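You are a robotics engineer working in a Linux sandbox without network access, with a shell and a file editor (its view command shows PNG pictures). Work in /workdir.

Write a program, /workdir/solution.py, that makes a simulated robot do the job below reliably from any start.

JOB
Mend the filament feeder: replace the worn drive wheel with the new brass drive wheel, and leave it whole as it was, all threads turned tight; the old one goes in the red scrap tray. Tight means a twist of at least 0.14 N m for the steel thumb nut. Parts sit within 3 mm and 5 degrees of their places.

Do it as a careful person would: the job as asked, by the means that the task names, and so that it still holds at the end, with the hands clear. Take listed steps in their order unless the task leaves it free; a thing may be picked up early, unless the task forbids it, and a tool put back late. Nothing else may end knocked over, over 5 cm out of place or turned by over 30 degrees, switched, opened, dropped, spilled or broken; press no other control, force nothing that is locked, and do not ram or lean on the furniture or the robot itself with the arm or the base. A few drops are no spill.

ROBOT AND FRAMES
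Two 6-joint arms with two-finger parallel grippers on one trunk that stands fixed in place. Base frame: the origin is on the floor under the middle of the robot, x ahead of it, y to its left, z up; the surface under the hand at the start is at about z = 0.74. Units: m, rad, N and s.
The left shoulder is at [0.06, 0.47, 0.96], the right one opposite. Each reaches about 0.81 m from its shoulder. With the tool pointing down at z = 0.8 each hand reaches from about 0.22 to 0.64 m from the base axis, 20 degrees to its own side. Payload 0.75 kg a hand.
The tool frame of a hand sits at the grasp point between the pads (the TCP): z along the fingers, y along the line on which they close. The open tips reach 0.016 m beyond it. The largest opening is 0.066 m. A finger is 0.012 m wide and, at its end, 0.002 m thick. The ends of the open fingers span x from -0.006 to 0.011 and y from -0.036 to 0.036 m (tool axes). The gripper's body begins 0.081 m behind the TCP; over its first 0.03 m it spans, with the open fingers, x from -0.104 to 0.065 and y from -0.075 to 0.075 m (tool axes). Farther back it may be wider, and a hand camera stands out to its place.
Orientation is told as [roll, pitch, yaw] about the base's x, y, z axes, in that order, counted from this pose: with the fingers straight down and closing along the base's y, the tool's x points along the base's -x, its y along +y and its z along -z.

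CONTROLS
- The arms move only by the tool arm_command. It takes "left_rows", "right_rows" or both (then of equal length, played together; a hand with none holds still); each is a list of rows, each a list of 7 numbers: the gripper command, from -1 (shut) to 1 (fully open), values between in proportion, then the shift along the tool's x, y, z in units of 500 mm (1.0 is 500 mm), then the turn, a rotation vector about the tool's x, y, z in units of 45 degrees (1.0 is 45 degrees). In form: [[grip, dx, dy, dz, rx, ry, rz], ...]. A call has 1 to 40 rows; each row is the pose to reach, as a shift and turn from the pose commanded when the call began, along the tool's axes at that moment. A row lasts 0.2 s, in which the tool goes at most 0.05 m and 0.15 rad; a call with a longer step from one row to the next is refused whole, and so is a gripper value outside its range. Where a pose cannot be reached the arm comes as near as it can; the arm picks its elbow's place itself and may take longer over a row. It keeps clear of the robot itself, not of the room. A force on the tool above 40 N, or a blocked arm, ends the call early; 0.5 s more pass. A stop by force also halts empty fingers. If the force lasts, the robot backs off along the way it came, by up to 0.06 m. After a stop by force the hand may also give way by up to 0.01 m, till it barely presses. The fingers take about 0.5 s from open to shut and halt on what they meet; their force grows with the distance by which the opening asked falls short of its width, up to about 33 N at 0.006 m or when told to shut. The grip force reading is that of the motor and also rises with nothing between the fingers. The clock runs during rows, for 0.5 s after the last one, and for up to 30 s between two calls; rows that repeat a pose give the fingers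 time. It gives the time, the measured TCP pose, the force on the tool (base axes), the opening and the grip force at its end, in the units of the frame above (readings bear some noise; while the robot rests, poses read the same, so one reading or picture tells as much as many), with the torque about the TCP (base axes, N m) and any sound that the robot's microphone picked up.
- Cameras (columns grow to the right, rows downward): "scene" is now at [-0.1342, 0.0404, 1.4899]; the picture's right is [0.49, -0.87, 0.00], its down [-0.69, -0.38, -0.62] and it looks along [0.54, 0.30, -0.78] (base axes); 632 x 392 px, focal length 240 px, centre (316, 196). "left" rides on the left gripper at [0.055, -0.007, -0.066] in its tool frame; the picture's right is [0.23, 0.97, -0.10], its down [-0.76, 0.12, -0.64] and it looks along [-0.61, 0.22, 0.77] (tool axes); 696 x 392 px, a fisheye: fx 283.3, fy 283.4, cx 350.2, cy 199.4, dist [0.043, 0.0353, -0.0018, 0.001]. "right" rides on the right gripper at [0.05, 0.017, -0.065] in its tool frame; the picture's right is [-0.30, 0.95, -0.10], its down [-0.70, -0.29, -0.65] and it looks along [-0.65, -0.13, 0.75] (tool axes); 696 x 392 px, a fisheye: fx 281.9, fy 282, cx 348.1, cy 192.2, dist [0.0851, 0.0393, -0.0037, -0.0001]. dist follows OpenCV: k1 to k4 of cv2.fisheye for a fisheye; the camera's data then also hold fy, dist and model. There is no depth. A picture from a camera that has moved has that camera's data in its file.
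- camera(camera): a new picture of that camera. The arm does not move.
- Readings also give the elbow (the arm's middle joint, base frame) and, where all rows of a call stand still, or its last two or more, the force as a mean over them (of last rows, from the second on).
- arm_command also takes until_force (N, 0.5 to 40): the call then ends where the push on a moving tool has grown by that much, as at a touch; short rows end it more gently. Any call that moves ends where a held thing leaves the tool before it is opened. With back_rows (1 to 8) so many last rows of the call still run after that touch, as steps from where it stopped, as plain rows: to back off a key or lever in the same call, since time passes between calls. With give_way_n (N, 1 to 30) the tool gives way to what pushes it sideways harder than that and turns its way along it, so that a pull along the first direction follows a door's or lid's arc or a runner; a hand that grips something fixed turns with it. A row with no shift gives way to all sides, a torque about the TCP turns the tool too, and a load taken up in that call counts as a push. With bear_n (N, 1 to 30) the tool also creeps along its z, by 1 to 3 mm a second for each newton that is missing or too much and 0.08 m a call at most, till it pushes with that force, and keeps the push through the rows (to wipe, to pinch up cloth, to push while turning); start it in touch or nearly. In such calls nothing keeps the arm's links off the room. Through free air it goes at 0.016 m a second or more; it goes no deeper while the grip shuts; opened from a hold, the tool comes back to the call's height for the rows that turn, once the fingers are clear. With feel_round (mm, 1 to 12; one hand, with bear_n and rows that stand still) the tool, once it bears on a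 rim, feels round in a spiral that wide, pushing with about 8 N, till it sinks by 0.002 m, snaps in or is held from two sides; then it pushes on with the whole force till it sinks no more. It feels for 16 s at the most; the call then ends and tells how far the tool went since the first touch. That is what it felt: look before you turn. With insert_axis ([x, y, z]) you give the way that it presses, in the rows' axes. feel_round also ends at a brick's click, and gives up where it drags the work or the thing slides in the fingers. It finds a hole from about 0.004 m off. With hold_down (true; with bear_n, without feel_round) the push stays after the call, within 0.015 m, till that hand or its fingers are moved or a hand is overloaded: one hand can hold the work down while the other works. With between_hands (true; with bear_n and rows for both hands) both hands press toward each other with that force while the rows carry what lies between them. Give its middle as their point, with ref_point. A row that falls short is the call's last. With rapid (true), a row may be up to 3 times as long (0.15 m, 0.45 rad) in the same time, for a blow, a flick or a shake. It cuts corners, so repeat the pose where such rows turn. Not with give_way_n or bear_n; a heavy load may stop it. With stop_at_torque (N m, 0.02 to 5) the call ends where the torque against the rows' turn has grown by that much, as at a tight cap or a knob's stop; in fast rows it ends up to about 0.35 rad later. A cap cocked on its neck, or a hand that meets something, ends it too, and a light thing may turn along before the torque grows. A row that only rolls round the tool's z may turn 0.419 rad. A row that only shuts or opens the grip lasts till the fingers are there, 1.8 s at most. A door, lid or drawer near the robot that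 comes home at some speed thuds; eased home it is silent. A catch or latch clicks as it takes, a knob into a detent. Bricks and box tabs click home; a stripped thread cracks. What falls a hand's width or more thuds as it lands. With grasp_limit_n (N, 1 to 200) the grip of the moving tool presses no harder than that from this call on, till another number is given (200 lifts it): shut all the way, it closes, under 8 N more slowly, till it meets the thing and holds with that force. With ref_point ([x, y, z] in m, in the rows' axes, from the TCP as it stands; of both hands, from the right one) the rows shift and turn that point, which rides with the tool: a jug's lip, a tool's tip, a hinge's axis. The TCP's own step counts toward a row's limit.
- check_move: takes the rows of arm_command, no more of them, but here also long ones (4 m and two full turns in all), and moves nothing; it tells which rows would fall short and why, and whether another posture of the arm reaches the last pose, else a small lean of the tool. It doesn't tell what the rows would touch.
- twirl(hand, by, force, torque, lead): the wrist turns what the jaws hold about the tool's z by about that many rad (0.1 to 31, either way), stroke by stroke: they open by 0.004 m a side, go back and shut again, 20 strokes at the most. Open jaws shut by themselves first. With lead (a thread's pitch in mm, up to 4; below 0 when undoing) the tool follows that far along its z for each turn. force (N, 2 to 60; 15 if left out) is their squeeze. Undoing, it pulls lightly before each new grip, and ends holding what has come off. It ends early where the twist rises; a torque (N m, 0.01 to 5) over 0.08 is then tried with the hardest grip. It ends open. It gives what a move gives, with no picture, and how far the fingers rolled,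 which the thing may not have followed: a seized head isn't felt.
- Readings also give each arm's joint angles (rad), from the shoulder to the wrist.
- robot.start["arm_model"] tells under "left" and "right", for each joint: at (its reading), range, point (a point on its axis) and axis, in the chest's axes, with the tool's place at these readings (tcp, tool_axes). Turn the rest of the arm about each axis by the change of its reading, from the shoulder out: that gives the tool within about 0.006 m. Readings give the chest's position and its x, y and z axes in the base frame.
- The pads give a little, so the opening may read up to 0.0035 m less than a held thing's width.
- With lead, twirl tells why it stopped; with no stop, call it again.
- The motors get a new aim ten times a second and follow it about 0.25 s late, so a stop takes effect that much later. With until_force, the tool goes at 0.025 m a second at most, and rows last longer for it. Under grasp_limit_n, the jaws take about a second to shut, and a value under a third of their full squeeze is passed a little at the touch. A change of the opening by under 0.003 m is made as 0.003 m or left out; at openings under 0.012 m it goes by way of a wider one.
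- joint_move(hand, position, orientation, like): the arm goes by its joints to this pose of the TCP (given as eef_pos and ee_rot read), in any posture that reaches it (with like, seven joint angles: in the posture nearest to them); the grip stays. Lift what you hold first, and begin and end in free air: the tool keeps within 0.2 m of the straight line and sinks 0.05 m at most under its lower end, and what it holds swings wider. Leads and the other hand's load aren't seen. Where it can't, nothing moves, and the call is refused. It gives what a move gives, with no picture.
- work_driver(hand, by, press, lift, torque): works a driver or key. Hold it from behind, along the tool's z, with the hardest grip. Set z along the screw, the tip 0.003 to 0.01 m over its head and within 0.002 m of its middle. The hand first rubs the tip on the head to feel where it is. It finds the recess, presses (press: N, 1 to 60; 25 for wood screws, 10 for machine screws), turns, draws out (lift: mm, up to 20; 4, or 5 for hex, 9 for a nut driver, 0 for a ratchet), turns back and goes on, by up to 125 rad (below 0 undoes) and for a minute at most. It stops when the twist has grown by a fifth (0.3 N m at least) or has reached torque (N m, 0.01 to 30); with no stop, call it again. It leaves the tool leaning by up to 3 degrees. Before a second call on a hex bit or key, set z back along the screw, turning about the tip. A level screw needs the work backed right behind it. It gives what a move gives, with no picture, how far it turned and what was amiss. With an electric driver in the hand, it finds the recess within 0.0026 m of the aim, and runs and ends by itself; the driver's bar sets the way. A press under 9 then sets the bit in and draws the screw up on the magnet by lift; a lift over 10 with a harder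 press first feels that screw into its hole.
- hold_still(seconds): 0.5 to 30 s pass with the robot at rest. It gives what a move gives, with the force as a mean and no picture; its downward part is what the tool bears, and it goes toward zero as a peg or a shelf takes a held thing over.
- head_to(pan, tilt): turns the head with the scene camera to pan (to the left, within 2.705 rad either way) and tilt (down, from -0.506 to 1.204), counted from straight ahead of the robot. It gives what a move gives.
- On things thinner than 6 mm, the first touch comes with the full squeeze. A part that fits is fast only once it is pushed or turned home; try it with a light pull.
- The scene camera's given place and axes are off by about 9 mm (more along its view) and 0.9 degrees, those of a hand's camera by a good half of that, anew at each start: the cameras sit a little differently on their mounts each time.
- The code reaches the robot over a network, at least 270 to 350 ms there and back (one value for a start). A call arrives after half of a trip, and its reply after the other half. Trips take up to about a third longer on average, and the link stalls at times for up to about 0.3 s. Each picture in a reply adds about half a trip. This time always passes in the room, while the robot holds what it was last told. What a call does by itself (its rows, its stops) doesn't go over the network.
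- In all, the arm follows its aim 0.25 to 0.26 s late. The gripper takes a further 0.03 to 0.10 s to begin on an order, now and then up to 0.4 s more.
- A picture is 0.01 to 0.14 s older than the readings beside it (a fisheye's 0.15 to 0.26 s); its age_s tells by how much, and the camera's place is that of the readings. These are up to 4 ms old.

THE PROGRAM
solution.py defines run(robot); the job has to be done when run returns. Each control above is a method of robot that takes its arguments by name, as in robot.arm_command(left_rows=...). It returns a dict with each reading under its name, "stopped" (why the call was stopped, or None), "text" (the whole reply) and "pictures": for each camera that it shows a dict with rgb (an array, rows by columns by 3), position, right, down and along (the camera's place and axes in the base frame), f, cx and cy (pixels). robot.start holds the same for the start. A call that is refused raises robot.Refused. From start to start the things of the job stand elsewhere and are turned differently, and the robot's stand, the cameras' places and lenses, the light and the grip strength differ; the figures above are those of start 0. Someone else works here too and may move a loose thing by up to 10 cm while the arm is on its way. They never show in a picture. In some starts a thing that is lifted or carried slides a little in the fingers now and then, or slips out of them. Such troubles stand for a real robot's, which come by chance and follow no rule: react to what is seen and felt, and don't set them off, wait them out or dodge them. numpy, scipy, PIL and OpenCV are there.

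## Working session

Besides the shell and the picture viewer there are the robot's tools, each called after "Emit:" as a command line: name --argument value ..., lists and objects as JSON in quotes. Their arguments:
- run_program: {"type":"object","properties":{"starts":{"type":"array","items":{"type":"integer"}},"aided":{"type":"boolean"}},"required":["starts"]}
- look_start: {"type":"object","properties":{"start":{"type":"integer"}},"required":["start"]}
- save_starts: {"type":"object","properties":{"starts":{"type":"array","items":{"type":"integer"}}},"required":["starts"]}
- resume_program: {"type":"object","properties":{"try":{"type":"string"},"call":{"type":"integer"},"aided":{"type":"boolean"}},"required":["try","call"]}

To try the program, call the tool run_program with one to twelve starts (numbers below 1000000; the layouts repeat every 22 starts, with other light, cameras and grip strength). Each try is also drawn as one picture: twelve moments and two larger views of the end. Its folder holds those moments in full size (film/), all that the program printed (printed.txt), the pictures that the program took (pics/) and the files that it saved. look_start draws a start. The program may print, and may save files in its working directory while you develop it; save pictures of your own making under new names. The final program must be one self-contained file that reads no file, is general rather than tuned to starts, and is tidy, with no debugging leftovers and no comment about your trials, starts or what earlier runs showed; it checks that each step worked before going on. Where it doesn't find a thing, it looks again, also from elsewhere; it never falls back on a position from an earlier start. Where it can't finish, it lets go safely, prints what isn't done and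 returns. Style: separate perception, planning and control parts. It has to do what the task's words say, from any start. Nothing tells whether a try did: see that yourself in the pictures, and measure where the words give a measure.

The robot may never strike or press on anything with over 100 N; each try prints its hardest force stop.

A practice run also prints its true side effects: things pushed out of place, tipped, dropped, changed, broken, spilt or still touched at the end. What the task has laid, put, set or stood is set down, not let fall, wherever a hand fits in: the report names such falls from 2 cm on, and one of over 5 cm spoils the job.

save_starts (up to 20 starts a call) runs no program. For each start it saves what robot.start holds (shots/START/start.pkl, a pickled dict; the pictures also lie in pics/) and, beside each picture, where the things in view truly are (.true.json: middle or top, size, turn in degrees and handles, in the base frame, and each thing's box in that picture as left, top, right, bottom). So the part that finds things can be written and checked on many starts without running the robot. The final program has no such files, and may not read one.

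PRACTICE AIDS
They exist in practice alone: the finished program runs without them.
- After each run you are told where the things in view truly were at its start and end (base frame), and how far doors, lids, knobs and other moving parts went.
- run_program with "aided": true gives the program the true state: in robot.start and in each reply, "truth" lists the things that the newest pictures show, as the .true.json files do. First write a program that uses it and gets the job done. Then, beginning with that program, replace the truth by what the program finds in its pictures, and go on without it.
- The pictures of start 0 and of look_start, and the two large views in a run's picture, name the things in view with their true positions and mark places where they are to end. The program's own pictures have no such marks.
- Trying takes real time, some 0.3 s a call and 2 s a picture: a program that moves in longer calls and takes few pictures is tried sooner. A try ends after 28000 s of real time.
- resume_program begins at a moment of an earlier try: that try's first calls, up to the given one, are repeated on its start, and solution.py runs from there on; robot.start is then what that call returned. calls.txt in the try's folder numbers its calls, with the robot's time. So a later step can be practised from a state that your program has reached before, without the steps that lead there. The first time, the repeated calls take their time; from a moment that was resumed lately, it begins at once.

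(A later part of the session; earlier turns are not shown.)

View /tmp/m.png

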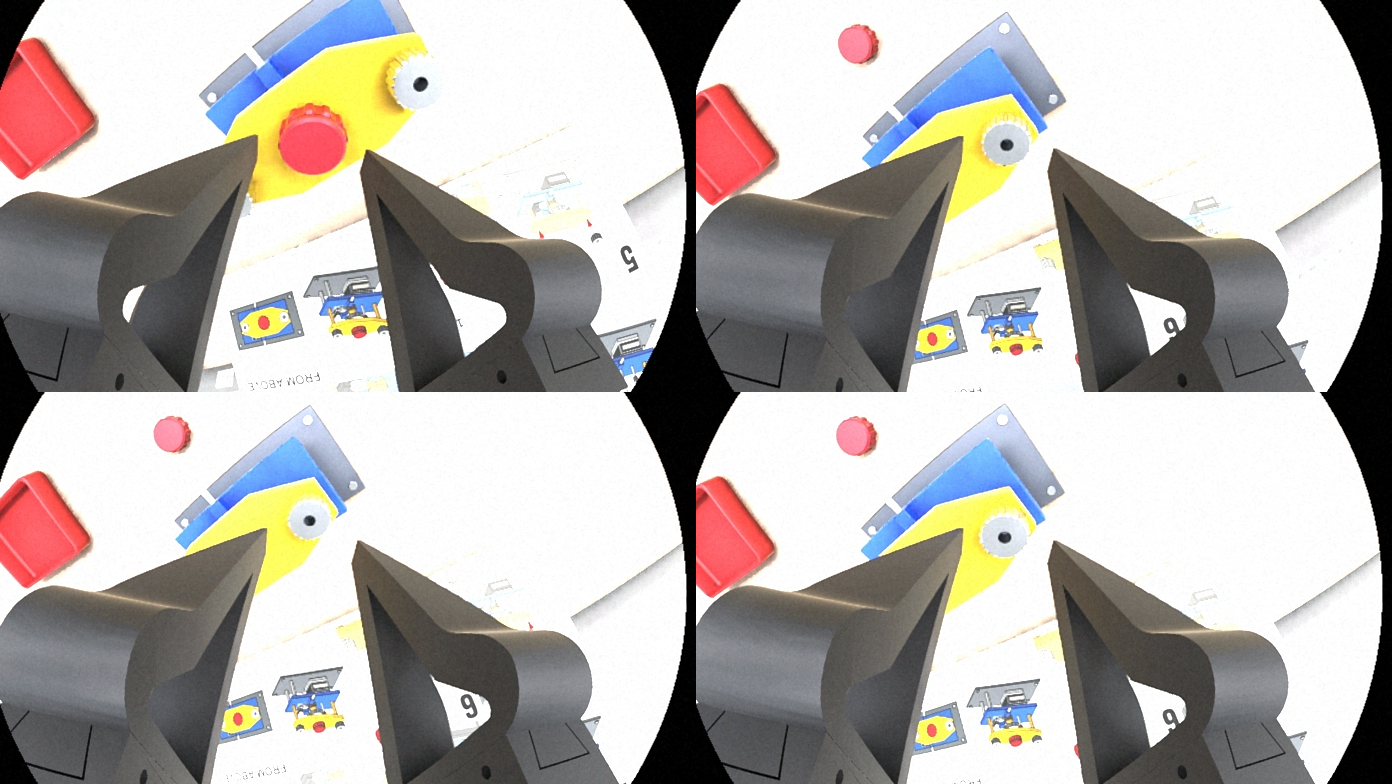

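```bash
cd /workdir && cat src/30_finders.py; cat dev/lib.py
```

```text
# ======================================================================================
# Perception: finding things by their colours.
# ======================================================================================

class Grid:
    """Square cells on the table around a point."""

    def __init__(self, middle, half, cell):
        xs, ys = (np.arange(-h, h + 0.1, cell) + m for m, h in zip(middle, np.broadcast_to(half, 2)))
        self.cell, self.places = cell, np.stack(np.meshgrid(xs, ys, indexing="ij"), -1)

    def points(self, z):
        return np.concatenate([self.places, np.full(self.places.shape[:2] + (1,), z)], -1)

    def holds(self, points):
        return ((points[..., :2] >= self.places[0, 0]) & (points[..., :2] <= self.places[-1, -1])).all(-1)


WORK_AREA = Grid((520, 50), (300, 650), 4.0)


def patches(mask, closing=3, opening=1):
    """The connected patches of a mask, less thin streaks, each as its cells (row, column), the largest first."""
    mask = mask.astype(np.uint8)
    for operation, size in ((cv2.MORPH_CLOSE, closing), (cv2.MORPH_OPEN, opening)):
        mask = cv2.morphologyEx(mask, operation, cv2.getStructuringElement(cv2.MORPH_ELLIPSE, (size, size)))
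    _, labels, stats, _ = cv2.connectedComponentsWithStats(mask)
    order = 1 + np.argsort(-stats[1:, cv2.CC_STAT_AREA])[:40]
    return [np.argwhere(labels == label) for label in order if stats[label, cv2.CC_STAT_AREA] >= 6]


def floors_for(material):
    """The floors against which a part of a material stands out."""
    alike = {"brass": "yellow", "worn": "dark", "red": "tray"}.get(material)
    return [floor for floor in ("table", "tray", "dark", "blue", "yellow") if floor != alike]


class View(Picture):
    """A picture with the pose that it was taken from, over a table of known height.

    Screens are the known things, as pairs of solids and pose, that may hide the table.
    """

    COARSE = 4

    def __init__(self, shot, pose, table, screens=()):
        super().__init__(shot)
        self.pose, self.table = self.told_pose if pose is None else pose, table
        self.screens = [self.body(*screen) for screen in screens]

    def body(self, solids, pose):
        return Body(solids, inverse(self.pose) @ pose)

    def pixels_of(self, points):
        return self.project(transform(inverse(self.pose), points))

    def ground(self, pixels, height=0.0):
        """Where the rays of pixels come down to a height above the table."""
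        rays, eye = self.rays(pixels) @ self.pose[:3, :3].T, self.pose[:3, 3]
        return eye + rays * (self.table + height - eye[2]) / np.minimum(rays[..., 2:], -1e-3)

    def sample(self, mask, points):
        pixels = self.pixels_of(points)
        column, row = np.moveaxis(np.clip(np.round(pixels).astype(int), 0, self.size - 1), -1, 0)
        return mask[row, column] & ((pixels >= 0) & (pixels <= self.size - 1)).all(-1)

    def fit(self, solids, pose, shift, turn, reach, pivot=(0, 0, 0), axes=None, screens=None):
        """Fits solids from a pose that is right to within shift and turn along the given axes."""
        axes = self.pose[:3, :3].T @ (np.eye(3) if axes is None else axes)
        screens = self.screens if screens is None else [self.body(*screen) for screen in screens]
        fit = fit_pose(self, self.body(solids, pose), screens, belief(shift, turn, axes), reach, pivot)
        fit.placed = self.pose @ fit.pose
        return fit

    def overlap(self, solids, pose):
        """How well a part at this pose, as far as it would show, coincides with the patch of its colour there.

        The ends of a steel part that lies on its side are left out, since they mirror the table.
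        """
        material, body = solids[0].material, self.body(solids, pose)
        corners = np.vstack([solid.corners for solid in solids])
        outline = self.pixels_of(transform(pose, corners))
        rim = 0.3 * np.ptp(outline, axis=0).min()
        pixels = np.stack(np.meshgrid(*np.linspace(outline.min(0) - rim, outline.max(0) + rim, 32).T), -1)
        pixels = pixels[self.shows(pixels)]
        rays, cells = self.rays(pixels), tuple(np.round(pixels).astype(int).T[::-1])
        ranges, materials = first_hits([body], rays)
        shown = (materials != "hole") & (ranges < first_hits(self.screens, rays)[0])
        coloured = self.masks[material][cells]
        if material == "steel" and abs(pose[2, 2]) < 0.3:
            heights = transform(inverse(body.pose), rays[shown] * ranges[shown, None])[:, 2:]
            shown[shown] = (np.abs(heights - np.unique(corners[:, 2])) > 0.01).all(1)
        beside = (materials == "") & np.isin(self.backdrop[0][cells], floors_for(material))
        return (shown & coloured).sum() / max((shown | beside & coloured).sum(), 30)

    def is_free(self, points):
        """Whether none of the points lies inside a known thing."""
        points = transform(inverse(self.pose), points)
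        return all(solid.distances(transform(inverse(screen.pose), points)).min() > 0
                   for screen in self.screens for solid in screen.solids)

    def evidence(self, solids, fit):
        """How surely a part is where it was fitted, from 0 to about 2: by its outline, its colour and its bore."""
        outline = fit.support * fit.count / (fit.count + 12)
        return outline + self.overlap(solids, fit.placed) + 0.02 * min(fit.found.count("hole"), 10)

    @cached_property
    def backdrop(self):
        """For each pixel, the material of the known thing that it looks at, and how high over the table."""
        pixels = np.stack(np.meshgrid(*[np.arange(1.5, n + 2, self.COARSE) for n in self.size]), -1)
        rays = self.rays(pixels)
        ranges, materials = (hits.reshape(rays.shape[:2]) for hits in first_hits(self.screens, rays.reshape(-1, 3)))
        heights = np.where(materials == "", 0.0, self.pose[2, 3] + ranges * (rays @ self.pose[2, :3]) - self.table)
        materials[(materials == "") & self.shows(pixels, 0) & WORK_AREA.holds(self.ground(pixels))] = "table"
        cells = np.ix_(*[np.arange(n) // self.COARSE for n in self.size[::-1]])
        return materials[cells], heights[cells]

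    @cached_property
    def unscreened(self):
        return self.backdrop[0] == "table"

    @cached_property
    def masks(self):
        """For each material, the pixels that differ from the wood around them as it does."""
        r, g, b = np.moveaxis(np.log(cv2.GaussianBlur(self.rgb, (0, 0), 0.7) + 12.0), -1, 0)
        shades = np.stack([r - g, (r + g) / 2 - b, (r + g + b) / 3], -1)
        coarse, usable = (image[2::self.COARSE, 2::self.COARSE] for image in (shades, self.unscreened))
        usable = usable & (coarse[..., 2] > 4.1) & (coarse[..., 0] < 0.6) & (coarse[..., 1] < 1.0)
        wood = typical = np.median(coarse[usable], 0) if usable.any() else np.zeros(3, np.float32)
        for _ in range(3):
            weight = (usable & (np.abs(coarse - wood) < (0.1, 0.1, 0.6)).all(-1)).astype(np.float32)
            wood = ((cv2.GaussianBlur(coarse * weight[..., None], (0, 0), 9) + 0.002 * typical)
                    / (cv2.GaussianBlur(weight, (0, 0), 9) + 0.002)[..., None])
        red, warm, light = np.moveaxis(shades - cv2.resize(wood, tuple(self.size.tolist())), -1, 0)
        pale = (warm < -0.11) & (warm > -0.75) & (light > -0.8) & (red < 0.3)
        dull = (light < -0.45) & (np.abs(warm + 0.25) < 0.45) & (red < 0.55)
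        base = self.backdrop[0] == "dark"
        if base.any():
            pale &= ~base | (light > np.median(light[base]) + 0.25)
        return {"red": red > 0.55, "yellow": (warm > 0.5) & (red < 0.55), "blue": warm < -0.75,
                "brass": (warm > 0.24) & (red < 0.55), "steel": pale, "white": pale,
                "worn": dull | pale & (light < 0.4), "paper": pale & (light > 0),
                "wood": (np.abs(red) < 0.1) & (np.abs(warm) < 0.14) & (light > -0.5)}


def find_feeder(view, scale):
    """A rough pose of the whole feeder, right but for half a turn, or None."""
    def marks(material, z, *places):
        quarter = np.array([(u, v, z) for u, v in places], float)
        return material, scale * np.vstack([quarter * (a, b, 1) for a in (1, -1) for b in (1, -1)])

    signs = [marks("red", 114, (6, 6)), marks("yellow", 101, (20, 17), (28, 4), (32, 15)),
             marks("blue", 52, (20, 29), (50, 27), (57, 18))]
    counters = [marks("yellow", 101, (15, 38), (52, 28), (70, 0)), marks("red", 114, (20, 20))]
    seeds = np.argwhere(view.masks["red"])[:, ::-1]
    seeds = view.ground(seeds[::len(seeds) // 1500 + 1], 114 * scale) - 114 * scale * UP
    seeds, headings, scores = seeds[WORK_AREA.holds(seeds)], np.arange(0, np.pi, np.pi / 36), []
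    if not len(seeds):
        return None
    for heading in headings:
        shares = [view.sample(view.masks[material], seeds[:, None] + points @ rotation(heading * UP).T).mean(1)
                  for material, points in signs + counters]
        scores.append(sum(shares[:len(signs)]) - sum(shares[len(signs):]))
    if np.max(scores) < 1.7:
        return None
    turns, places = np.nonzero(scores > np.max(scores) - 0.12)
    heading = np.angle(-np.exp(2j * headings[turns]).sum()) / 2 - np.pi / 2
    return pose_of(seeds[places].mean(0), rotation(heading * UP))


def rectangle_of(places, z):
    """The smallest rectangle round some places: its pose, long side first, and its size."""
    corners = cv2.boxPoints(cv2.minAreaRect(places.astype(np.float32)))
    sides = sorted(np.diff(corners[:3], axis=0), key=np.linalg.norm, reverse=True)
    return pose_of([*corners.mean(0), z], rotation(heading_of(sides[0]) * UP)), np.linalg.norm(sides, axis=1)


def find_tray(view):
    """The scrap tray, if all of it is in view: what is red both at the table and at its rim."""
    red = view.masks["red"]
    footprint = view.sample(red, WORK_AREA.points(view.table + 3)) & view.sample(red, WORK_AREA.points(view.table + 20))
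    for cells in patches(footprint, 5)[:1]:
        pose, size = rectangle_of(WORK_AREA.places[tuple(cells.T)], view.table)
        if 80 < size[0] < 150 and 55 < size[1] < 115 and len(cells) * WORK_AREA.cell ** 2 > 0.8 * size.prod():
            return Tray(pose, size)
    return None


def refit_tray(view, tray):
    """The tray as a close view shows it, in part and near where it was thought to stand, or None."""
    grid, patch, half = Grid(tray.pose[:2, 3], 140, 2.0), Grid((0, 0), 80, 2.0), 40
    points = grid.points(view.table + Tray.RIM - 5)
    red, wood = (view.sample(view.masks[name] & (view.backdrop[0] != "finger"), points) for name in ("red", "wood"))
    votes = red.astype(np.float32) - wood
    middles, best = grid.points(view.table)[half:-half, half:-half], (0.12, None)
    for turn in np.arange(-12, 12) * np.pi / 24:
        axes = rotation(turn * UP) @ tray.pose[:3, :3]
        shape = (np.abs(patch.places @ axes[:2, :2]) < tray.size / 2 + 1).all(-1).astype(np.float32)
        scores = (cv2.matchTemplate(votes, shape, cv2.TM_CCORR) / shape.sum()
                  - 0.001 * level_distance(middles, tray.pose[:3, 3]) - 0.05 * abs(turn))
        if scores.max() > best[0]:
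            best = (scores.max(), Tray(pose_of(middles.reshape(-1, 3)[scores.argmax()], axes), tray.size))
    log('  tray %.2f' % best[0], best[1] and pose_gap(tray.pose, best[1].pose))  #dev
    return best[1]


def find_leaflet(view):
    """The space that the leaflet takes up behind its front edge, as solids and pose, or None."""
    paper = view.sample(view.masks["paper"], WORK_AREA.points(view.table))
    for cells in patches(paper, 7)[:3]:
        places = WORK_AREA.places[tuple(cells.T)]
        front = places[np.unique(cells[:, 1], return_index=True)[1]]
        lines = []
        for heading in np.arange(-0.7, 0.7, 0.01):
            depths = front @ direction(heading)[:2]
            votes = np.exp(-0.5 * ((depths[:, None] - depths) / 3.0) ** 2).sum(1)
            lines.append((votes.max(), heading, depths[votes.argmax()]))
        votes, heading, depth = max(lines)
        if votes * WORK_AREA.cell > 80:
            pose = pose_of(depth * direction(heading) + view.table * UP, rotation(heading * UP))
            behind, along = ((places - pose[:2, 3]) @ pose[:2, :2]).T
            return leaflet_solids(along[behind < 70].min(), along[behind < 70].max()), pose
    return None


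def spot_parts(view, kind, scale):
    """Rough places, as poses on a floor, where there is a patch of about this kind's colour and size."""
    materials, heights = view.backdrop
    on_floor = np.isin(materials, floors_for(kind.material))
    mask, places = view.masks[kind.material] & on_floor, []
    grains = [(3, 1)] if view.bend is None else [(7, 15), (7, 7), (7, 1)]
    for cells in (cells for grain in grains for cells in patches(mask, *grain)):
        floors = np.unique(heights[tuple(cells.T)][on_floor[tuple(cells.T)]].round())
        for floor in {*floors[:1], *floors[-1:]}:
            pixel, height = cells.mean(0)[::-1], floor + scale * kind.height / 2
            corner, right, down = view.ground(pixel + [(0, 0), (1, 0), (0, 1)], height)
            sight = unit(corner - view.pose[:3, 3])
            shadow = kind.widths[0] * (np.pi * kind.radius / 2 + kind.height * np.hypot(*sight[:2]) / -sight[2])
            if 0.3 < len(cells) * np.linalg.norm(np.cross(right - corner, down - corner)) / (scale ** 2 * shadow) < 2.6:
                pose = rectangle_of(view.ground(cells[:, ::-1], height)[:, :2], view.table + floor)[0]
                pose = pose_of(np.r_[corner[:2], view.table + floor]) if kind.is_round else pose
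                if all(distance(pose, other) > 5 for other in places):
                    places.append(pose)
    return places


def likely_rests(view, kind, scale, place):
    """For each tilt of a part near a place, the poses in which it would best cover the patch of its colour."""
    solids, height = scaled(kind.solids, scale), place[2, 3] - view.table + scale * kind.height / 2
    ball = transform(place, scale * (kind.height / 2 * UP + 1.5 * kind.radius * np.vstack([np.eye(3), -np.eye(3)])))
    half = int(np.ptp(view.pixels_of(ball), axis=0).max() / 2) + 3
    middle = np.round(view.pixels_of(ball).mean(0))
    votes = np.where(view.masks[kind.material], 1.0, -1.0) * np.isin(view.backdrop[0], floors_for(kind.material))
    votes = cv2.warpAffine(votes.astype(np.float32), np.c_[np.eye(2), 2 * half - middle], (4 * half + 1,) * 2)
    rests = []
    for tilt in kind.tilts:
        options = []
        for heading in HEADINGS[::2] if 0 < tilt < np.pi else [0.0]:
            pose = place @ pose_of(axes=rotation(heading * UP)) @ kind.resting(tilt, scale)
            shape = np.zeros((2 * half + 1,) * 2, np.float32)
            for solid in solids:
                pixels = view.pixels_of(transform(pose, solid.corners)) - middle + half
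                cv2.fillConvexPoly(shape, cv2.convexHull(np.round(16 * pixels).astype(np.int32)), 1.0, shift=4)
            _, cover, _, corner = cv2.minMaxLoc(cv2.matchTemplate(votes, shape, cv2.TM_CCORR))
            ends = view.ground([middle, middle + corner - half], height)
            options.append((cover, shifted(pose, ends[1] - ends[0])))
        rests += [pose for cover, pose in options if cover >= 0.8 * max(cover for cover, _ in options)]
    return rests


def propped_poses(view, kind, scale, place):
    """Poses of a part that is seen at a place but leans on something."""
    middle, poses = scale * kind.height / 2 * UP, []
    sight = view.pose[:3, 3] - transform(place, middle)
    for turn in [np.zeros(3)] + [angle * axis for axis in np.eye(3)[:2] for angle in (-0.9, -0.45, 0.45, 0.9)]:
        pose = place @ turned(np.eye(4), turn, middle)
        sunk = place[2, 3] - transform(pose, scale * kind.corners)[:, 2].min()
        poses.append(shifted(pose, sight * sunk / sight[2]))
    return poses


def find_part(view, kind, scale, places, expected=None):
    """The pose of a part in a close view, at rest at one of the places or about as expected, or None."""
    solids, middle, found = scaled(kind.solids, scale), scale * kind.height / 2 * UP, [(1.3, None)]
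    guesses = [rest for place in places for rest in likely_rests(view, kind, scale, place)]
    for guess in guesses + ([] if expected is None else [expected]):
        spin = 0.003 if kind.spins_freely(tilt_of(guess)) else 0.3
        fit = view.fit(solids, guess, (10, 10, 0.5), (0.003, 0.003, spin), 16 if guess is expected else 8, middle)
        found.append((view.evidence(solids, fit) + 0.12 * (guess is expected), fit.placed))
        cand(kind, guess, fit, found[-1][0], guess is expected)  #dev
    if not kind.is_round and max(score for score, _ in found) < 2.1:
        guesses = [pose for _, pose in found[1:]]
        for guess in guesses + [pose for place in places[:2] for pose in propped_poses(view, kind, scale, place)]:
            fit = view.fit(solids, view.fit(solids, guess, 15, 0.25, 25, middle).placed, 15, 0.25, 8, middle)
            found.append((view.evidence(solids, fit) - 0.3 * (tilt_of(fit.placed) < 0.05), fit.placed))
            cand(kind, fit.placed, fit, found[-1][0], False)  #dev
    cand(kind)  #dev
    core = middle + 0.4 * (scale * kind.corners - middle)
    found.sort(key=lambda option: -option[0])
    return next(pose for _, pose in found if pose is None or view.is_free(transform(pose, core)))


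def is_bare(view, point, radius):
    """Whether a close view shows nothing unknown on the table around a point."""
    grid = Grid(point[:2], radius, 2.0)
    points = grid.points(view.table + 4)
    open_table = cv2.erode(view.unscreened.astype(np.uint8), np.ones((13, 13))) > 0
    strange = (view.masks["red"] | view.masks["brass"] | view.masks["steel"]) & open_table
    return view.sample(strange, points[level_distance(points, point) < radius]).sum() * grid.cell ** 2 < 120


def free_room(view):
    """For each cell of the work area, how far it is from anything but bare table."""
    bare = view.sample(view.masks["wood"] & view.unscreened, WORK_AREA.points(view.table))
    bare = np.pad(cv2.medianBlur(bare.astype(np.uint8), 3), 1)
    return cv2.distanceTransform(bare, cv2.DIST_L2, 5)[1:-1, 1:-1] * WORK_AREA.cell

import pickle
_LOG=open('log.txt','w')
np.set_printoptions(suppress=True,linewidth=200,precision=2)
def log(*a):
    print(*a,file=_LOG); _LOG.flush()
def readings(r): return {k:v for k,v in r.items() if k not in('pictures','text','arm_model')}
CALLS=[0]; _N=[0]; _T={}
class Counted:
    def __init__(s,robot):
        s._r=robot; _note(robot.start)
    def __getattr__(s,n):
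        a=getattr(s._r,n)
        if n in('start','Refused'): return a
        def f(**kw):
            r=a(**kw); CALLS[0]+=1; return r
        return f
def _note(r):
    for t in r.get('truth') or []:
        if t['name']=='feeder cover' and 'W' not in _T:
            k=t['size'][0]/.118; _T['W']=pose_of(1000*np.array(t['centre'])-[0,0,97*k],rotation([0,0,np.radians(t['yaw'])])); log('TRUE feeder',_T['W'][:3,3],t['yaw'],'k %.3f'%k)
_TF=open('trace.pks','wb')
def traced(arm,aims):
    r=arm._reply; h=arm.hand
    pickle.dump(dict(hand=h,call=CALLS[0],aims=np.array(aims),joints=arm.joints,raw=r[h+'_joint angles'],pos=r[h+'_eef_pos'],rot=r[h+'_ee_rot'],force=arm.force,torque=arm.torque,gap=arm.gap,t=r['time'],stopped=arm.stopped,known=arm.aim_known,sag=arm.sag.copy(),play=arm.play.copy(),tag=_T.get('tag')),_TF); _TF.flush()
def took(arm,reply):
    arm._reply=reply
    _T['t']=reply.get('time',0)
    if reply.get('stopped'): log('  STOPPED',reply['stopped'],'call',CALLS[0])
    for l in reply.get('text','').splitlines():
        if l.startswith('heard') or 'out of reach' in l: log('  TEXT',l[:200],'call',CALLS[0])
def looked(who,reply,without):
    _note(reply)
    side=getattr(who,'side','scene'); b=who.bench
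    d=dict(reply['pictures'][side]); d['rgb']=cv2.imencode('.png',np.asarray(d['rgb']))[1].tobytes()
    rec=dict(shot=d,side=side,truth=reply.get('truth'),call=CALLS[0],without=b.parts.index(without) if without in b.parts else None,
        parts=[(p.place,p.pose,p.rise) for p in b.parts],site=b.site and (b.site.pose,b.site.scale),tray=b.tray and (b.tray.pose,b.tray.size),
        leaflet=b.leaflet and (b.leaflet[0][0].corners,b.leaflet[1]),W=_T.get('W'))
    if side!='scene': rec.update(tool=who.arm.pose,mount=who.mount.pose,gap=who.arm.gap,joints=who.arm.joints,held=b.parts.index(who.held) if who.held else None,hold=who.hold)
    else: rec.update(head=who.head_error)
    pickle.dump(rec,open('v%03d.pk'%_N[0],'wb'))
    s=''
    if without in b.parts and 'W' in _T and b.site:
        for t in reply.get('truth') or []:
            if without.kind.name.split()[0] in t['name'] and without.kind.name.split()[-1] in t['name']:
                s+=' true %s tilt %s'%(transform(b.site.pose,transform(inverse(_T['W']),1000*np.array(t['centre']))).round(),t['tilt'])
    log('  look',_N[0],side,'call',CALLS[0],'t %.0f'%_T.get('t',0),s); _N[0]+=1
_C=[]
def cand(kind,guess=None,fit=None,col=None,exp=None):
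    if fit is not None: _C.append((col,'%s%s t%.0f s%.2f/%d e%.2f'%('*'*exp,fit.placed[:3,3].round(),np.degrees(tilt_of(guess)),fit.support,fit.count,col))); return
    log('    cand',' | '.join(c[1] for c in sorted(_C,reverse=True)[:3])); _C.clear()
def guarded(f):
    def g(robot):
        import traceback
        try: f(Counted(robot))
        except BaseException as e:
            log(traceback.format_exc()); print('EXC',repr(e)[:200])
            if not isinstance(e,Exception): raise
    return g
run=guarded(run)
```

```bash
cd /workdir && cat dev/thover.py dev/base.py dev/show.py; cat dev/tfind2.py; cat dev/thold.py; cat dev/mktruth.py | head -40
```

```text
# the hover views of loose parts and the views of parts on their seats: evidence
exec(open('dev/all.py').read())
VERBOSE=False
_C=[]; res={}
def cand(kind,guess=None,fit=None,col=None,exp=None):
    if fit is not None: _C.append((col,round(np.degrees(tilt_of(guess))),exp))
for f in sorted(sum((glob.glob(a) for a in sys.argv[1:]),[])):
    d=pickle.load(open(f,'rb'))
    if d['side']=='scene' or d['held'] is not None or d['without'] is None: continue
    r=Rec(f)
    for p in r.bench.parts:
        if p.place in('table','tray'): p.place='loose'
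    p=r.part; v=r.view(); k=r.bench.scale; S=r.bench.solids_of(p)
    if p.place=='loose' and np.linalg.norm(p.pose[:3,3]-r.tool[:3,3])<75:
        _C.clear(); t=round(np.degrees(p.tilt)); r.hand.spot(p,v,p.pose[:3,3])
        e=max(c[0] for c in _C if c[1]==t); o=max([c[0] for c in _C if c[1]!=t]+[0])
        res.setdefault('loose '+p.kind.name,[]).append((round(e,2),round(e-o,2),f[5:]))
    if p.place=='feeder' and level_distance(r.bench.seat_of(p)[:3,3],r.tool[:3,3])<25:
        seat=r.hand.see_feeder(v)@pose_of(k*p.seat)
        e=max(v.evidence(S,v.fit(S,raised(seat,z),(.4,.4,3.),.01,8)) for z in (0,5,10))
        res.setdefault('seat '+p.kind.name,[]).append((round(e,2),0,f[5:]))
for k,v in sorted(res.items()): print(k,len(v),'med %.2f'%np.median([x[0] for x in v]),['%.2f %s'%(x[0],x[2][:-3]) for x in sorted(v)[:4]],['%.2f %s'%(x[1],x[2][:-3]) for x in sorted(v,key=lambda x:x[1])[:2]] if k[0]=='l' else '')
import numpy as np, cv2, pickle, time
from scipy.spatial.transform import Rotation as Rot
R0=np.diag([-1.,1.,-1.])
def rpy2R(r): return Rot.from_euler('xyz',r).as_matrix()@R0
def R2rpy(R): return Rot.from_matrix(R@R0.T).as_euler('xyz')
def pose(r,h): return np.array(r[h+'_eef_pos'],float),rpy2R(r[h+'_ee_rot'])
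class Arm:
    def __init__(s,robot,h):
        s.robot=robot;s.h=h;s.r=robot.start;s.p,s.R=pose(s.r,h);s.g=1.0
    def rows(s,p,R,g,step=0.04,astep=0.13,hold=0):
        d=s.R.T@(np.array(p)-s.p); w=Rot.from_matrix(s.R.T@R).as_rotvec()
        n=max(1,int(np.ceil(max(np.linalg.norm(d)/step,np.linalg.norm(w)/astep))))
        rows=[[g]+list(d*k/n/0.5)+list(w*k/n/(np.pi/4)) for k in range(1,n+1)]
        return [[float(x) for x in r] for r in rows+[rows[-1]]*hold]
    def go(s,p,R=None,g=None,step=0.04,hold=1,**kw):
        R=s.R if R is None else R; g=s.g if g is None else g
        rows=s.rows(p,R,g,step=step,hold=hold)
        r=s.robot.arm_command(**{s.h+'_rows':rows},**kw)
        s.r=r;s.p=np.array(p,float);s.R=R;s.g=g
        mp,mR=pose(r,s.h)
        print(s.h,'t',r['time'],'cmd',np.round(p,4),'err',np.round((mp-s.p)*1000,1),'rot',np.round(np.degrees(Rot.from_matrix(mR@R.T).as_rotvec()),2),'F',r[s.h+'_ft_force'],'T',r[s.h+'_wrist_torque'],'gap',r[s.h+'_finger_gap'],r['stopped'],list(r.get('pictures',{})))
        return r
def find(r,name): return [t for t in r['truth'] if t['name']==name]
class Kin:
    def __init__(s,start,h):
        m=start['arm_model'][h]; C=np.array(start['chest axes']).T; c=np.array(start['chest position'])
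        s.use=[i for i,a in enumerate(m['axis']) if np.linalg.norm(a)>0.5]
        s.at=np.array(m['at'])[s.use]; s.rng=np.array(m['range'])[s.use]
        s.pt=np.array(m['point'])[s.use]@C.T+c
        ax=np.array(m['axis'])[s.use]@C.T; s.ax=ax/np.linalg.norm(ax,axis=1)[:,None]
        s.tcp=C@np.array(m['tcp'])+c; s.R=Rot.from_matrix(C@np.array(m['tool_axes']).T).as_matrix()
    def fk(s,q,jac=False):
        R=np.eye(3);t=np.zeros(3);A=[];P=[]
        for a,p,d in zip(s.ax,s.pt,q-s.at):
            A.append(R@a);P.append(R@p+t)
            r=cv2.Rodrigues(a*d)[0]; t=R@(p-r@p)+t; R=R@r
        p=R@s.tcp+t
        if not jac: return p,R@s.R
        A=np.array(A);P=np.array(P)
        return p,R@s.R,np.vstack([np.cross(A,p-P).T,A.T])
    def ik(s,p,R,q):
        q=np.array(q,float)
        for i in range(60):
            p1,R1,J=s.fk(q,True); e=np.r_[p-p1,cv2.Rodrigues(R@R1.T)[0].ravel()]
            if np.abs(e).max()<1e-7:break
            dq=np.linalg.solve(J.T@J+1e-7*np.eye(6),J.T@e); q=q+dq*min(1,0.3/np.abs(dq).max())
        return q
exec(open('dev/all.py').read())
run,start=int(sys.argv[1]),int(sys.argv[2]); ims=[]
for n in sys.argv[3:]:
    r=rec(run,start,int(n)); v=r.view()
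    ims.append(overlay(v,[],1,flip=r.side!='scene'))
    print(n,r.part and r.part.kind.name,r.part and r.truth and r.true(r.part), r.side!='scene' and r.tool[:3,3])
sheet(ims,2,labels=sys.argv[3:])
# close views with truth: result of find_part against the truth
exec(open('dev/all.py').read())
import time
VERBOSE=False; _C=[]
def cand(kind,guess=None,fit=None,col=None,exp=None):
    if fit is not None: _C.append(col)
n=0;T=0
for g in sys.argv[1:]:
  for f in sorted(glob.glob(g)):
    d=pickle.load(open(f,'rb'))
    if d['side']=='scene' or d['held'] is not None or d['without'] is None or d['parts'][d['without']][0]=='feeder' or not d['truth']: continue
    r=Rec(f)
    if r.tool[2,3]>r.bench.table+135 or r.part.kind is COVER: continue
    v=r.view(); k=r.bench.scale
    for tp,tilt in r.true(r.part):
        if np.linalg.norm(tp-v.pose[:3,3])>200 or tp[2]>r.bench.table+60 or tilt<10: continue
        pl=[p for p in spot_parts(v,r.part.kind,k) if level_distance(p[:3,3],tp)<25]
        _C.clear(); t=time.time(); p=find_part(v,r.part.kind,k,pl[:1]); T+=time.time()-t; n+=1
        print(f[5:],r.part.kind.name,tilt,len(_C),'%.2f'%max(_C+[0]),None if p is None else (round(np.degrees(tilt_of(p))),'%.1f'%level_distance(transform(p,k*r.part.kind.height/2*UP),tp)))
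print(n,T/n)
exec(open('dev/all.py').read())
import glob,time
VERBOSE=False
for f in sorted(sum((glob.glob(a) for a in sys.argv[1:]),[])):
    d=pickle.load(open(f,'rb'))
    if d['side']=='scene' or d['held'] is None or d['without']!=d['held']: continue
    r=Rec(f)
    for p in r.bench.parts:
        if p.place in('table','tray'): p.place='loose'
    v=r.view(); S=r.bench.solids_of(r.part); tool=r.tool; pivot=transform(inverse(r.hold),PAD)
    tr=min(r.true(r.part),key=lambda t:np.linalg.norm(t[0]-tool[:3,3]),default=None) if r.truth and r.W is not None else None
    f0=v.fit(S,tool@r.hold,(1,.5,.5),(.01,.02,.01),6,pivot,tool[:3,:3])
    fs=[v.fit(S,tool@turned(r.hold,(0,a,0),PAD),(4,.7,4),(.02,.1,.02),25,pivot,tool[:3,:3]) for a in (-.4,-.2,0,.2,.4)]
    b=max(fs,key=lambda x:v.evidence(S,x)); e0,e1=v.evidence(S,f0),v.evidence(S,b)
    g=pose_gap(r.hold@pose_of(pivot),inverse(tool)@b.placed@pose_of(pivot))
    print('%+.2f'%(e1-e0),f[5:-3],r.part.kind.name[:5],'true t',tr and tr[1],'| e%.2f s%.2f t%.0f | e%.2f s%.2f t%.0f'%(e0,f0.support,np.degrees(tilt_of(f0.placed)),e1,b.support,np.degrees(tilt_of(b.placed))),g[[0,2]].round(1))
exec(open('dev/all.py').read())
TR={}
for f in glob.glob('shots/*/pics/*.true.json'):
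    s=int(f.split('/')[1])%22
    for t in json.load(open(f))['things']: TR.setdefault(s,{})[t['name']]=t
for f in glob.glob('runs/016_*/views.pks'):
    s=int(f.split('start')[1].split('/')[0])%22
    for v in loadviews(f):
        for t in v['truth']: TR[s][t['name']]=t
json.dump(TR,open('dev/truth.json','w'))
```

```bash
cd /workdir && cat > dev/expo.py <<'EOF'
import glob,sys,cv2,numpy as np,os
seen={}
for d in sorted(glob.glob('runs/0*_start*')):
    s=int(d.split('start')[1])
    fs=sorted(glob.glob(d+'/pics/*_left.png'))
    if len(fs)>20: seen[s]=d
out=[]
for s,d in seen.items():
    row=[]
    for side in ('left','right','scene'):
        fs=sorted(glob.glob(d+'/pics/*_%s.png'%side)); fs=fs[::len(fs)//12+1]
        sat=[(cv2.imread(f).min(2)>240).mean() for f in fs]; r=[(cv2.imread(f)[...,2]>245).mean() for f in fs]
        row+= [np.median(sat),np.max(sat),np.median(r)]
    out.append((row,s,d))
for row,s,d in sorted(out,reverse=True): print(d[5:].ljust(16),s%22,' '.join('%.2f'%x+(' |' if i%3==2 else '') for i,x in enumerate(row)))
EOF
python dev/expo.py
```

```text
036_start21      21 0.51 0.66 0.60 | 0.00 0.00 0.00 | 0.00 0.00 0.00 |
036_start20      20 0.04 0.09 0.10 | 0.00 0.01 0.00 | 0.00 0.00 0.00 |
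033_start9       9 0.01 0.03 0.04 | 0.00 0.03 0.00 | 0.00 0.00 0.00 |
032_start8       8 0.01 0.07 0.16 | 0.00 0.01 0.01 | 0.01 0.05 0.02 |
032_start10      10 0.00 0.02 0.00 | 0.00 0.00 0.00 | 0.00 0.00 0.00 |
035_start458     18 0.00 0.06 0.05 | 0.00 0.00 0.00 | 0.00 0.01 0.04 |
030_start17      17 0.00 0.04 0.36 | 0.00 0.00 0.00 | 0.00 0.02 0.00 |
035_start456     16 0.00 0.00 0.00 | 0.00 0.00 0.00 | 0.00 0.00 0.00 |
035_start446     6 0.00 0.06 0.00 | 0.00 0.00 0.00 | 0.00 0.00 0.00 |
035_start443     3 0.00 0.00 0.00 | 0.00 0.00 0.00 | 0.00 0.00 0.00 |
035_start451     11 0.00 0.07 0.00 | 0.00 0.00 0.00 | 0.00 0.00 0.00 |
032_start13      13 0.00 0.00 0.05 | 0.00 0.00 0.00 | 0.01 0.02 0.00 |
031_start6       6 0.00 0.04 0.00 | 0.00 0.00 0.00 | 0.00 0.00 0.00 |
036_start5030    14 0.00 0.01 0.02 | 0.01 0.02 0.02 | 0.01 0.01 0.01 |
034_start1003    13 0.00 0.00 0.00 | 0.00 0.00 0.00 | 0.00 0.00 0.01 |
035_start441     1 0.00 0.02 0.00 | 0.00 0.00 0.00 | 0.00 0.00 0.00 |
036_start5033    17 0.00 0.02 0.00 | 0.00 0.00 0.00 | 0.00 0.00 0.00 |
033_start11      11 0.00 0.01 0.00 | 0.00 0.01 0.00 | 0.00 0.00 0.00 |
034_start1016    4 0.00 0.00 0.00 | 0.00 0.00 0.00 | 0.00 0.00 0.00 |
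036_start5035    19 0.00 0.00 0.00 | 0.00 0.00 0.00 | 0.15 0.18 0.14 |
033_start3       3 0.00 0.00 0.00 | 0.00 0.00 0.00 | 0.00 0.00 0.00 |
035_start449     9 0.00 0.00 0.00 | 0.00 0.00 0.00 | 0.00 0.00 0.00 |
035_start450     10 0.00 0.00 0.00 | 0.00 0.00 0.00 | 0.00 0.00 0.00 |
032_start7       7 0.00 0.00 0.00 | 0.00 0.07 0.00 | 0.00 0.00 0.00 |
033_start12      12 0.00 0.00 0.00 | 0.00 0.00 0.00 | 0.00 0.00 0.00 |
035_start459     19 0.00 0.00 0.00 | 0.00 0.00 0.00 | 0.00 0.00 0.00 |
033_start15      15 0.00 0.00 0.04 | 0.00 0.00 0.00 | 0.00 0.00 0.00 |
031_start2       2 0.00 0.00 0.00 | 0.00 0.00 0.00 | 0.00 0.00 0.00 |
035_start455     15 0.00 0.00 0.00 | 0.00 0.00 0.00 | 0.00 0.00 0.00 |
032_start4       4 0.00 0.00 0.00 | 0.00 0.03 0.00 | 0.00 0.00 0.00 |
035_start454     14 0.00 0.00 0.00 | 0.00 0.00 0.01 | 0.00 0.00 0.00 |
036_start5024    8 0.00 0.00 0.00 | 0.00 0.00 0.00 | 0.00 0.00 0.00 |
036_start5023    7 0.00 0.00 0.00 | 0.00 0.00 0.00 | 0.00 0.00 0.00 |
033_start5       5 0.00 0.00 0.00 | 0.01 0.10 0.01 | 0.00 0.00 0.00 |
036_start5025    9 0.00 0.00 0.00 | 0.01 0.04 0.00 | 0.01 0.02 0.03 |
033_start1       1 0.00 0.00 0.00 | 0.00 0.00 0.05 | 0.00 0.01 0.01 |
036_start5028    12 0.00 0.00 0.00 | 0.00 0.00 0.00 | 0.00 0.00 0.00 |
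032_start0       0 0.00 0.00 0.00 | 0.00 0.00 0.00 | 0.00 0.00 0.00 |
033_start14      14 0.00 0.00 0.00 | 0.00 0.00 0.00 | 0.00 0.00 0.00 |
036_start5016    0 0.00 0.00 0.00 | 0.00 0.00 0.00 | 0.00 0.00 0.00 |
035_start445     5 0.00 0.00 0.00 | 0.00 0.00 0.00 | 0.00 0.00 0.00 |
036_start5019    3 0.00 0.00 0.00 | 0.00 0.00 0.00 | 0.00 0.00 0.00 |
036_start5018    2 0.00 0.00 0.00 | 0.00 0.00 0.00 | 0.00 0.00 0.00 |
```

```bash
cd /workdir && python - <<'EOF'
from PIL import Image
import glob
d='runs/036_start21/pics/'
fs=sorted(glob.glob(d+'*_left.png'))[:12]+sorted(glob.glob(d+'*_left.png'))[16:22]+sorted(glob.glob(d+'*_right.png'))[:6]+sorted(glob.glob(d+'*_scene.png'))[1:2]
m=Image.new('RGB',(348*5,196*5))
for i,f in enumerate(fs): m.paste(Image.open(f).resize((348,196)),((i%5)*348,(i//5)*196))
m.save('/tmp/m.png')
EOF
cat runs/036_start21/pics/066_left.json
```

```text
{"position": [0.4538, 0.1672, 0.943], "right": [0.4701, 0.8785, 0.0846], "down": [0.6643, -0.4154, 0.6213], "along": [0.581, -0.2358, -0.779], "f": 275.9, "cx": 333.7, "cy": 200.7, "fy": 276.0, "dist": [0.0817, 0.0257, -0.003, 0.0006], "model": "fisheye", "age_s": 0.223}
```

View /tmp/m.png

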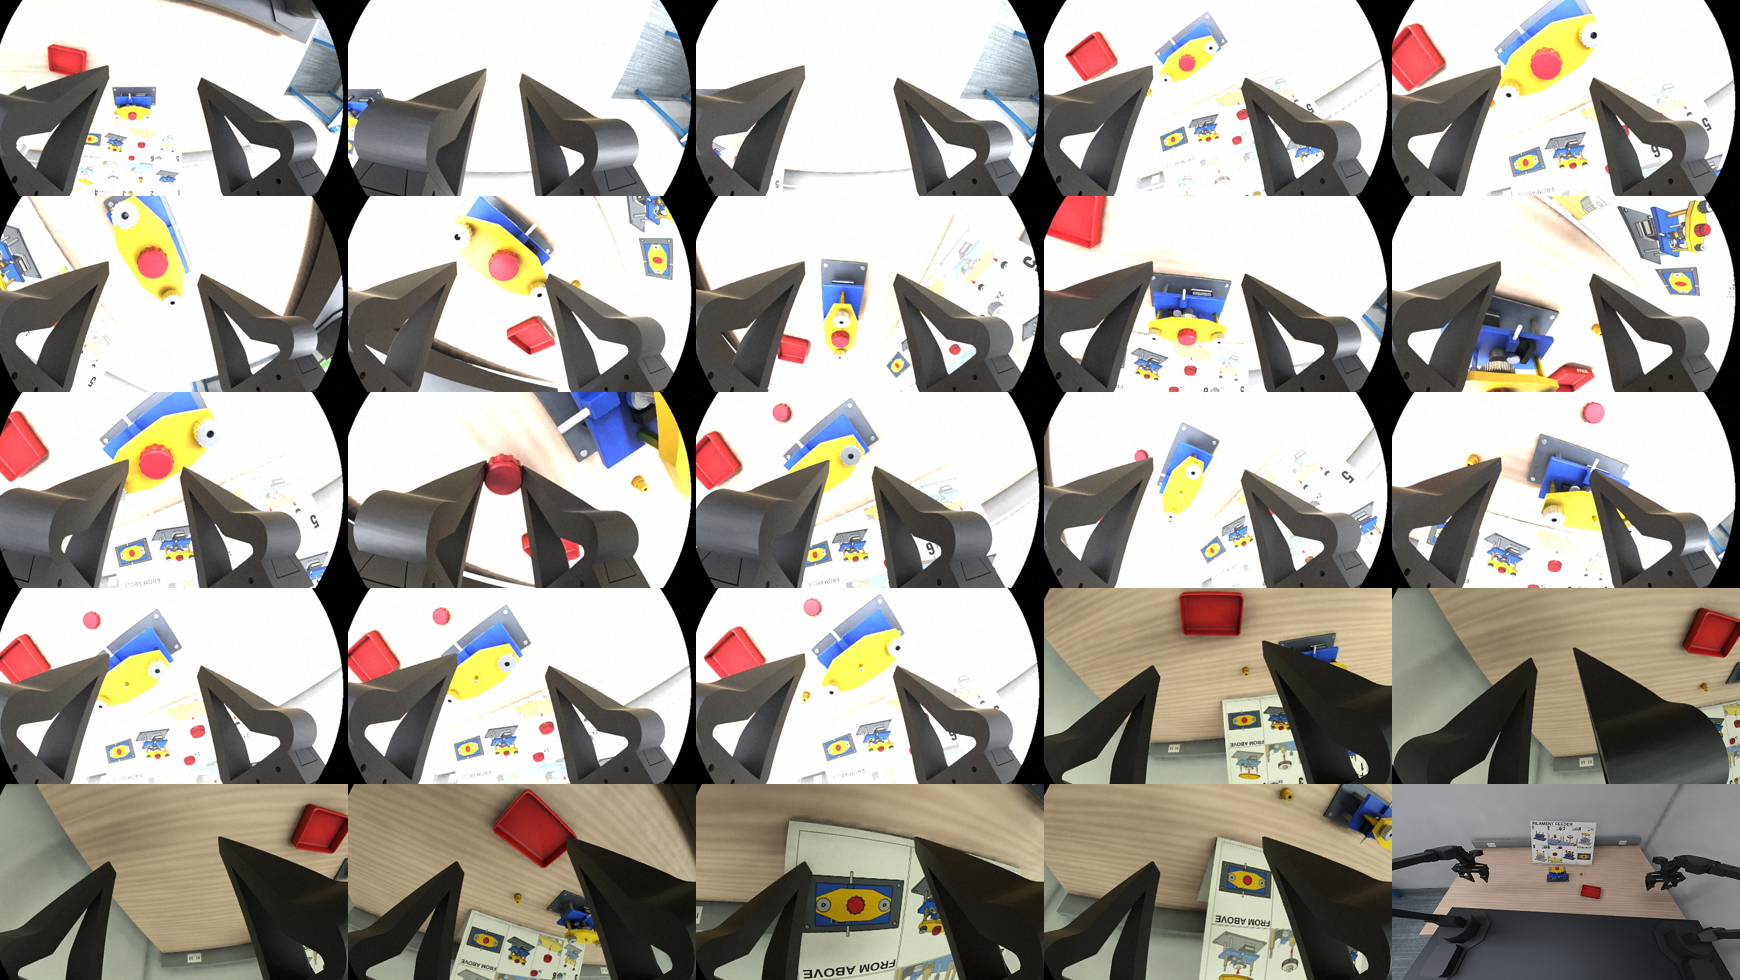

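Emit:
save_starts --starts '[2000,2001,2002,2003,2004,2005,2006,2007,2008,2009,2010,2011,2012,2013,2014,2015,2016,2017,2018,2019]'

```text
shots/2000: start.pkl, pics/000_scene.true.json, pics/000_right.true.json, pics/000_left.true.json
shots/2001: start.pkl, pics/000_scene.true.json, pics/000_right.true.json, pics/000_left.true.json
shots/2002: start.pkl, pics/000_scene.true.json, pics/000_right.true.json, pics/000_left.true.json
shots/2003: start.pkl, pics/000_scene.true.json, pics/000_right.true.json, pics/000_left.true.json
shots/2004: start.pkl, pics/000_scene.true.json, pics/000_right.true.json, pics/000_left.true.json
shots/2005: start.pkl, pics/000_scene.true.json, pics/000_right.true.json, pics/000_left.true.json
shots/2006: start.pkl, pics/000_scene.true.json, pics/000_right.true.json, pics/000_left.true.json
shots/2007: start.pkl, pics/000_scene.true.json, pics/000_right.true.json, pics/000_left.true.json
shots/2008: start.pkl, pics/000_scene.true.json, pics/000_right.true.json, pics/000_left.true.json
shots/2009: start.pkl, pics/000_scene.true.json, pics/000_right.true.json, pics/000_left.true.json
shots/2010: start.pkl, pics/000_scene.true.json, pics/000_right.true.json, pics/000_left.true.json
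shots/2011: start.pkl, pics/000_scene.true.json, pics/000_right.true.json, pics/000_left.true.json
shots/2012: start.pkl, pics/000_scene.true.json, pics/000_right.true.json, pics/000_left.true.json
shots/2013: start.pkl, pics/000_scene.true.json, pics/000_right.true.json, pics/000_left.true.json
shots/2014: start.pkl, pics/000_scene.true.json, pics/000_right.true.json, pics/000_left.true.json
shots/2015: start.pkl, pics/000_scene.true.json, pics/000_right.true.json, pics/000_left.true.json
shots/2016: start.pkl, pics/000_scene.true.json, pics/000_right.true.json, pics/000_left.true.json
shots/2017: start.pkl, pics/000_scene.true.json, pics/000_right.true.json, pics/000_left.true.json
shots/2018: start.pkl, pics/000_scene.true.json, pics/000_right.true.json, pics/000_left.true.json
shots/2019: start.pkl, pics/000_scene.true.json, pics/000_right.true.json, pics/000_left.true.json
```

Emit:
save_starts --starts '[2020,2021,2022,2023,2024,2025,2026,2027,2028,2029,2030,2031,2032,2033,2034,2035,2036,2037,2038,2039]'

```text
shots/2020: start.pkl, pics/000_scene.true.json, pics/000_right.true.json, pics/000_left.true.json
shots/2021: start.pkl, pics/000_scene.true.json, pics/000_right.true.json, pics/000_left.true.json
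shots/2022: start.pkl, pics/000_scene.true.json, pics/000_right.true.json, pics/000_left.true.json
shots/2023: start.pkl, pics/000_scene.true.json, pics/000_right.true.json, pics/000_left.true.json
shots/2024: start.pkl, pics/000_scene.true.json, pics/000_right.true.json, pics/000_left.true.json
shots/2025: start.pkl, pics/000_scene.true.json, pics/000_right.true.json, pics/000_left.true.json
shots/2026: start.pkl, pics/000_scene.true.json, pics/000_right.true.json, pics/000_left.true.json
shots/2027: start.pkl, pics/000_scene.true.json, pics/000_right.true.json, pics/000_left.true.json
shots/2028: start.pkl, pics/000_scene.true.json, pics/000_right.true.json, pics/000_left.true.json
shots/2029: start.pkl, pics/000_scene.true.json, pics/000_right.true.json, pics/000_left.true.json
shots/2030: start.pkl, pics/000_scene.true.json, pics/000_right.true.json, pics/000_left.true.json
shots/2031: start.pkl, pics/000_scene.true.json, pics/000_right.true.json, pics/000_left.true.json
shots/2032: start.pkl, pics/000_scene.true.json, pics/000_right.true.json, pics/000_left.true.json
shots/2033: start.pkl, pics/000_scene.true.json, pics/000_right.true.json, pics/000_left.true.json
shots/2034: start.pkl, pics/000_scene.true.json, pics/000_right.true.json, pics/000_left.true.json
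shots/2035: start.pkl, pics/000_scene.true.json, pics/000_right.true.json, pics/000_left.true.json
shots/2036: start.pkl, pics/000_scene.true.json, pics/000_right.true.json, pics/000_left.true.json
shots/2037: start.pkl, pics/000_scene.true.json, pics/000_right.true.json, pics/000_left.true.json
shots/2038: start.pkl, pics/000_scene.true.json, pics/000_right.true.json, pics/000_left.true.json
shots/2039: start.pkl, pics/000_scene.true.json, pics/000_right.true.json, pics/000_left.true.json
```

```bash
cd /workdir && cat > dev/expo2.py <<'EOF'
import glob,sys,cv2,numpy as np,os
from PIL import Image, ImageDraw
src={}
for d in glob.glob('runs/0*_start*'): src[int(d.split('start')[1])]=d
for d in glob.glob('shots/*'): src[int(d.split('/')[1])]=d
res={'hand':[],'scene':[]}
for s,d in src.items():
    for side in ('left','right','scene'):
        f=d+'/pics/000_%s.png'%side
        if not os.path.exists(f): continue
        im=cv2.imread(f); g=im.mean(2)
        res['scene' if side=='scene' else 'hand'].append((np.percentile(g,70),(im.min(2)>240).mean(),s,side,f))
print(len(src))
m=Image.new('RGB',(290*6,164*6)); i=0
for k,n in (('hand',(12,6)),('scene',(12,6))):
    v=sorted(res[k],reverse=True)
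    print(k,len(v),np.percentile([x[0] for x in v],[0,1,5,25,50,75,95,99,100]).round())
    for x in v[:n[0]]+v[-n[1]:]:
        im=Image.open(x[4]).convert('RGB').resize((290,164)); ImageDraw.Draw(im).text((3,150),'%d %s %.0f'%(x[2],x[3],x[0]),fill=(255,0,255))
        m.paste(im,((i%6)*290,(i//6)*164)); i+=1
    print([(int(x[0]),round(x[1],2),x[2],x[3]) for x in v[:n[0]]+v[-n[1]:]])
m.save('/tmp/m.png')
EOF
python dev/expo2.py
```

```text
126
hand 252 [112. 120. 126. 141. 156. 174. 208. 229. 254.]
[(254, np.float64(0.49), 21, 'left'), (230, np.float64(0.13), 2028, 'left'), (230, np.float64(0.13), 221, 'left'), (228, np.float64(0.06), 220, 'left'), (220, np.float64(0.14), 110, 'left'), (219, np.float64(0.0), 458, 'left'), (218, np.float64(0.03), 2037, 'left'), (216, np.float64(0.0), 17, 'left'), (216, np.float64(0.11), 113, 'left'), (216, np.float64(0.12), 2023, 'left'), (213, np.float64(0.08), 2033, 'left'), (211, np.float64(0.04), 16, 'left'), (122, np.float64(0.0), 2010, 'right'), (122, np.float64(0.0), 118, 'right'), (121, np.float64(0.0), 229, 'right'), (119, np.float64(0.0), 19, 'right'), (114, np.float64(0.0), 2003, 'right'), (111, np.float64(0.0), 2031, 'right')]
scene 126 [115. 118. 127. 147. 163. 178. 210. 220. 227.]
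[(227, np.float64(0.18), 5035, 'scene'), (220, np.float64(0.07), 2000, 'scene'), (218, np.float64(0.05), 8, 'scene'), (217, np.float64(0.04), 2023, 'scene'), (215, np.float64(0.01), 5030, 'scene'), (213, np.float64(0.09), 113, 'scene'), (210, np.float64(0.06), 2029, 'scene'), (208, np.float64(0.13), 2003, 'scene'), (205, np.float64(0.02), 2015, 'scene'), (201, np.float64(0.0), 458, 'scene'), (201, np.float64(0.01), 2033, 'scene'), (200, np.float64(0.07), 2028, 'scene'), (126, np.float64(0.0), 456, 'scene'), (125, np.float64(0.0), 459, 'scene'), (123, np.float64(0.0), 455, 'scene'), (121, np.float64(0.0), 129, 'scene'), (116, np.float64(0.0), 122, 'scene'), (114, np.float64(0.0), 454, 'scene')]
```

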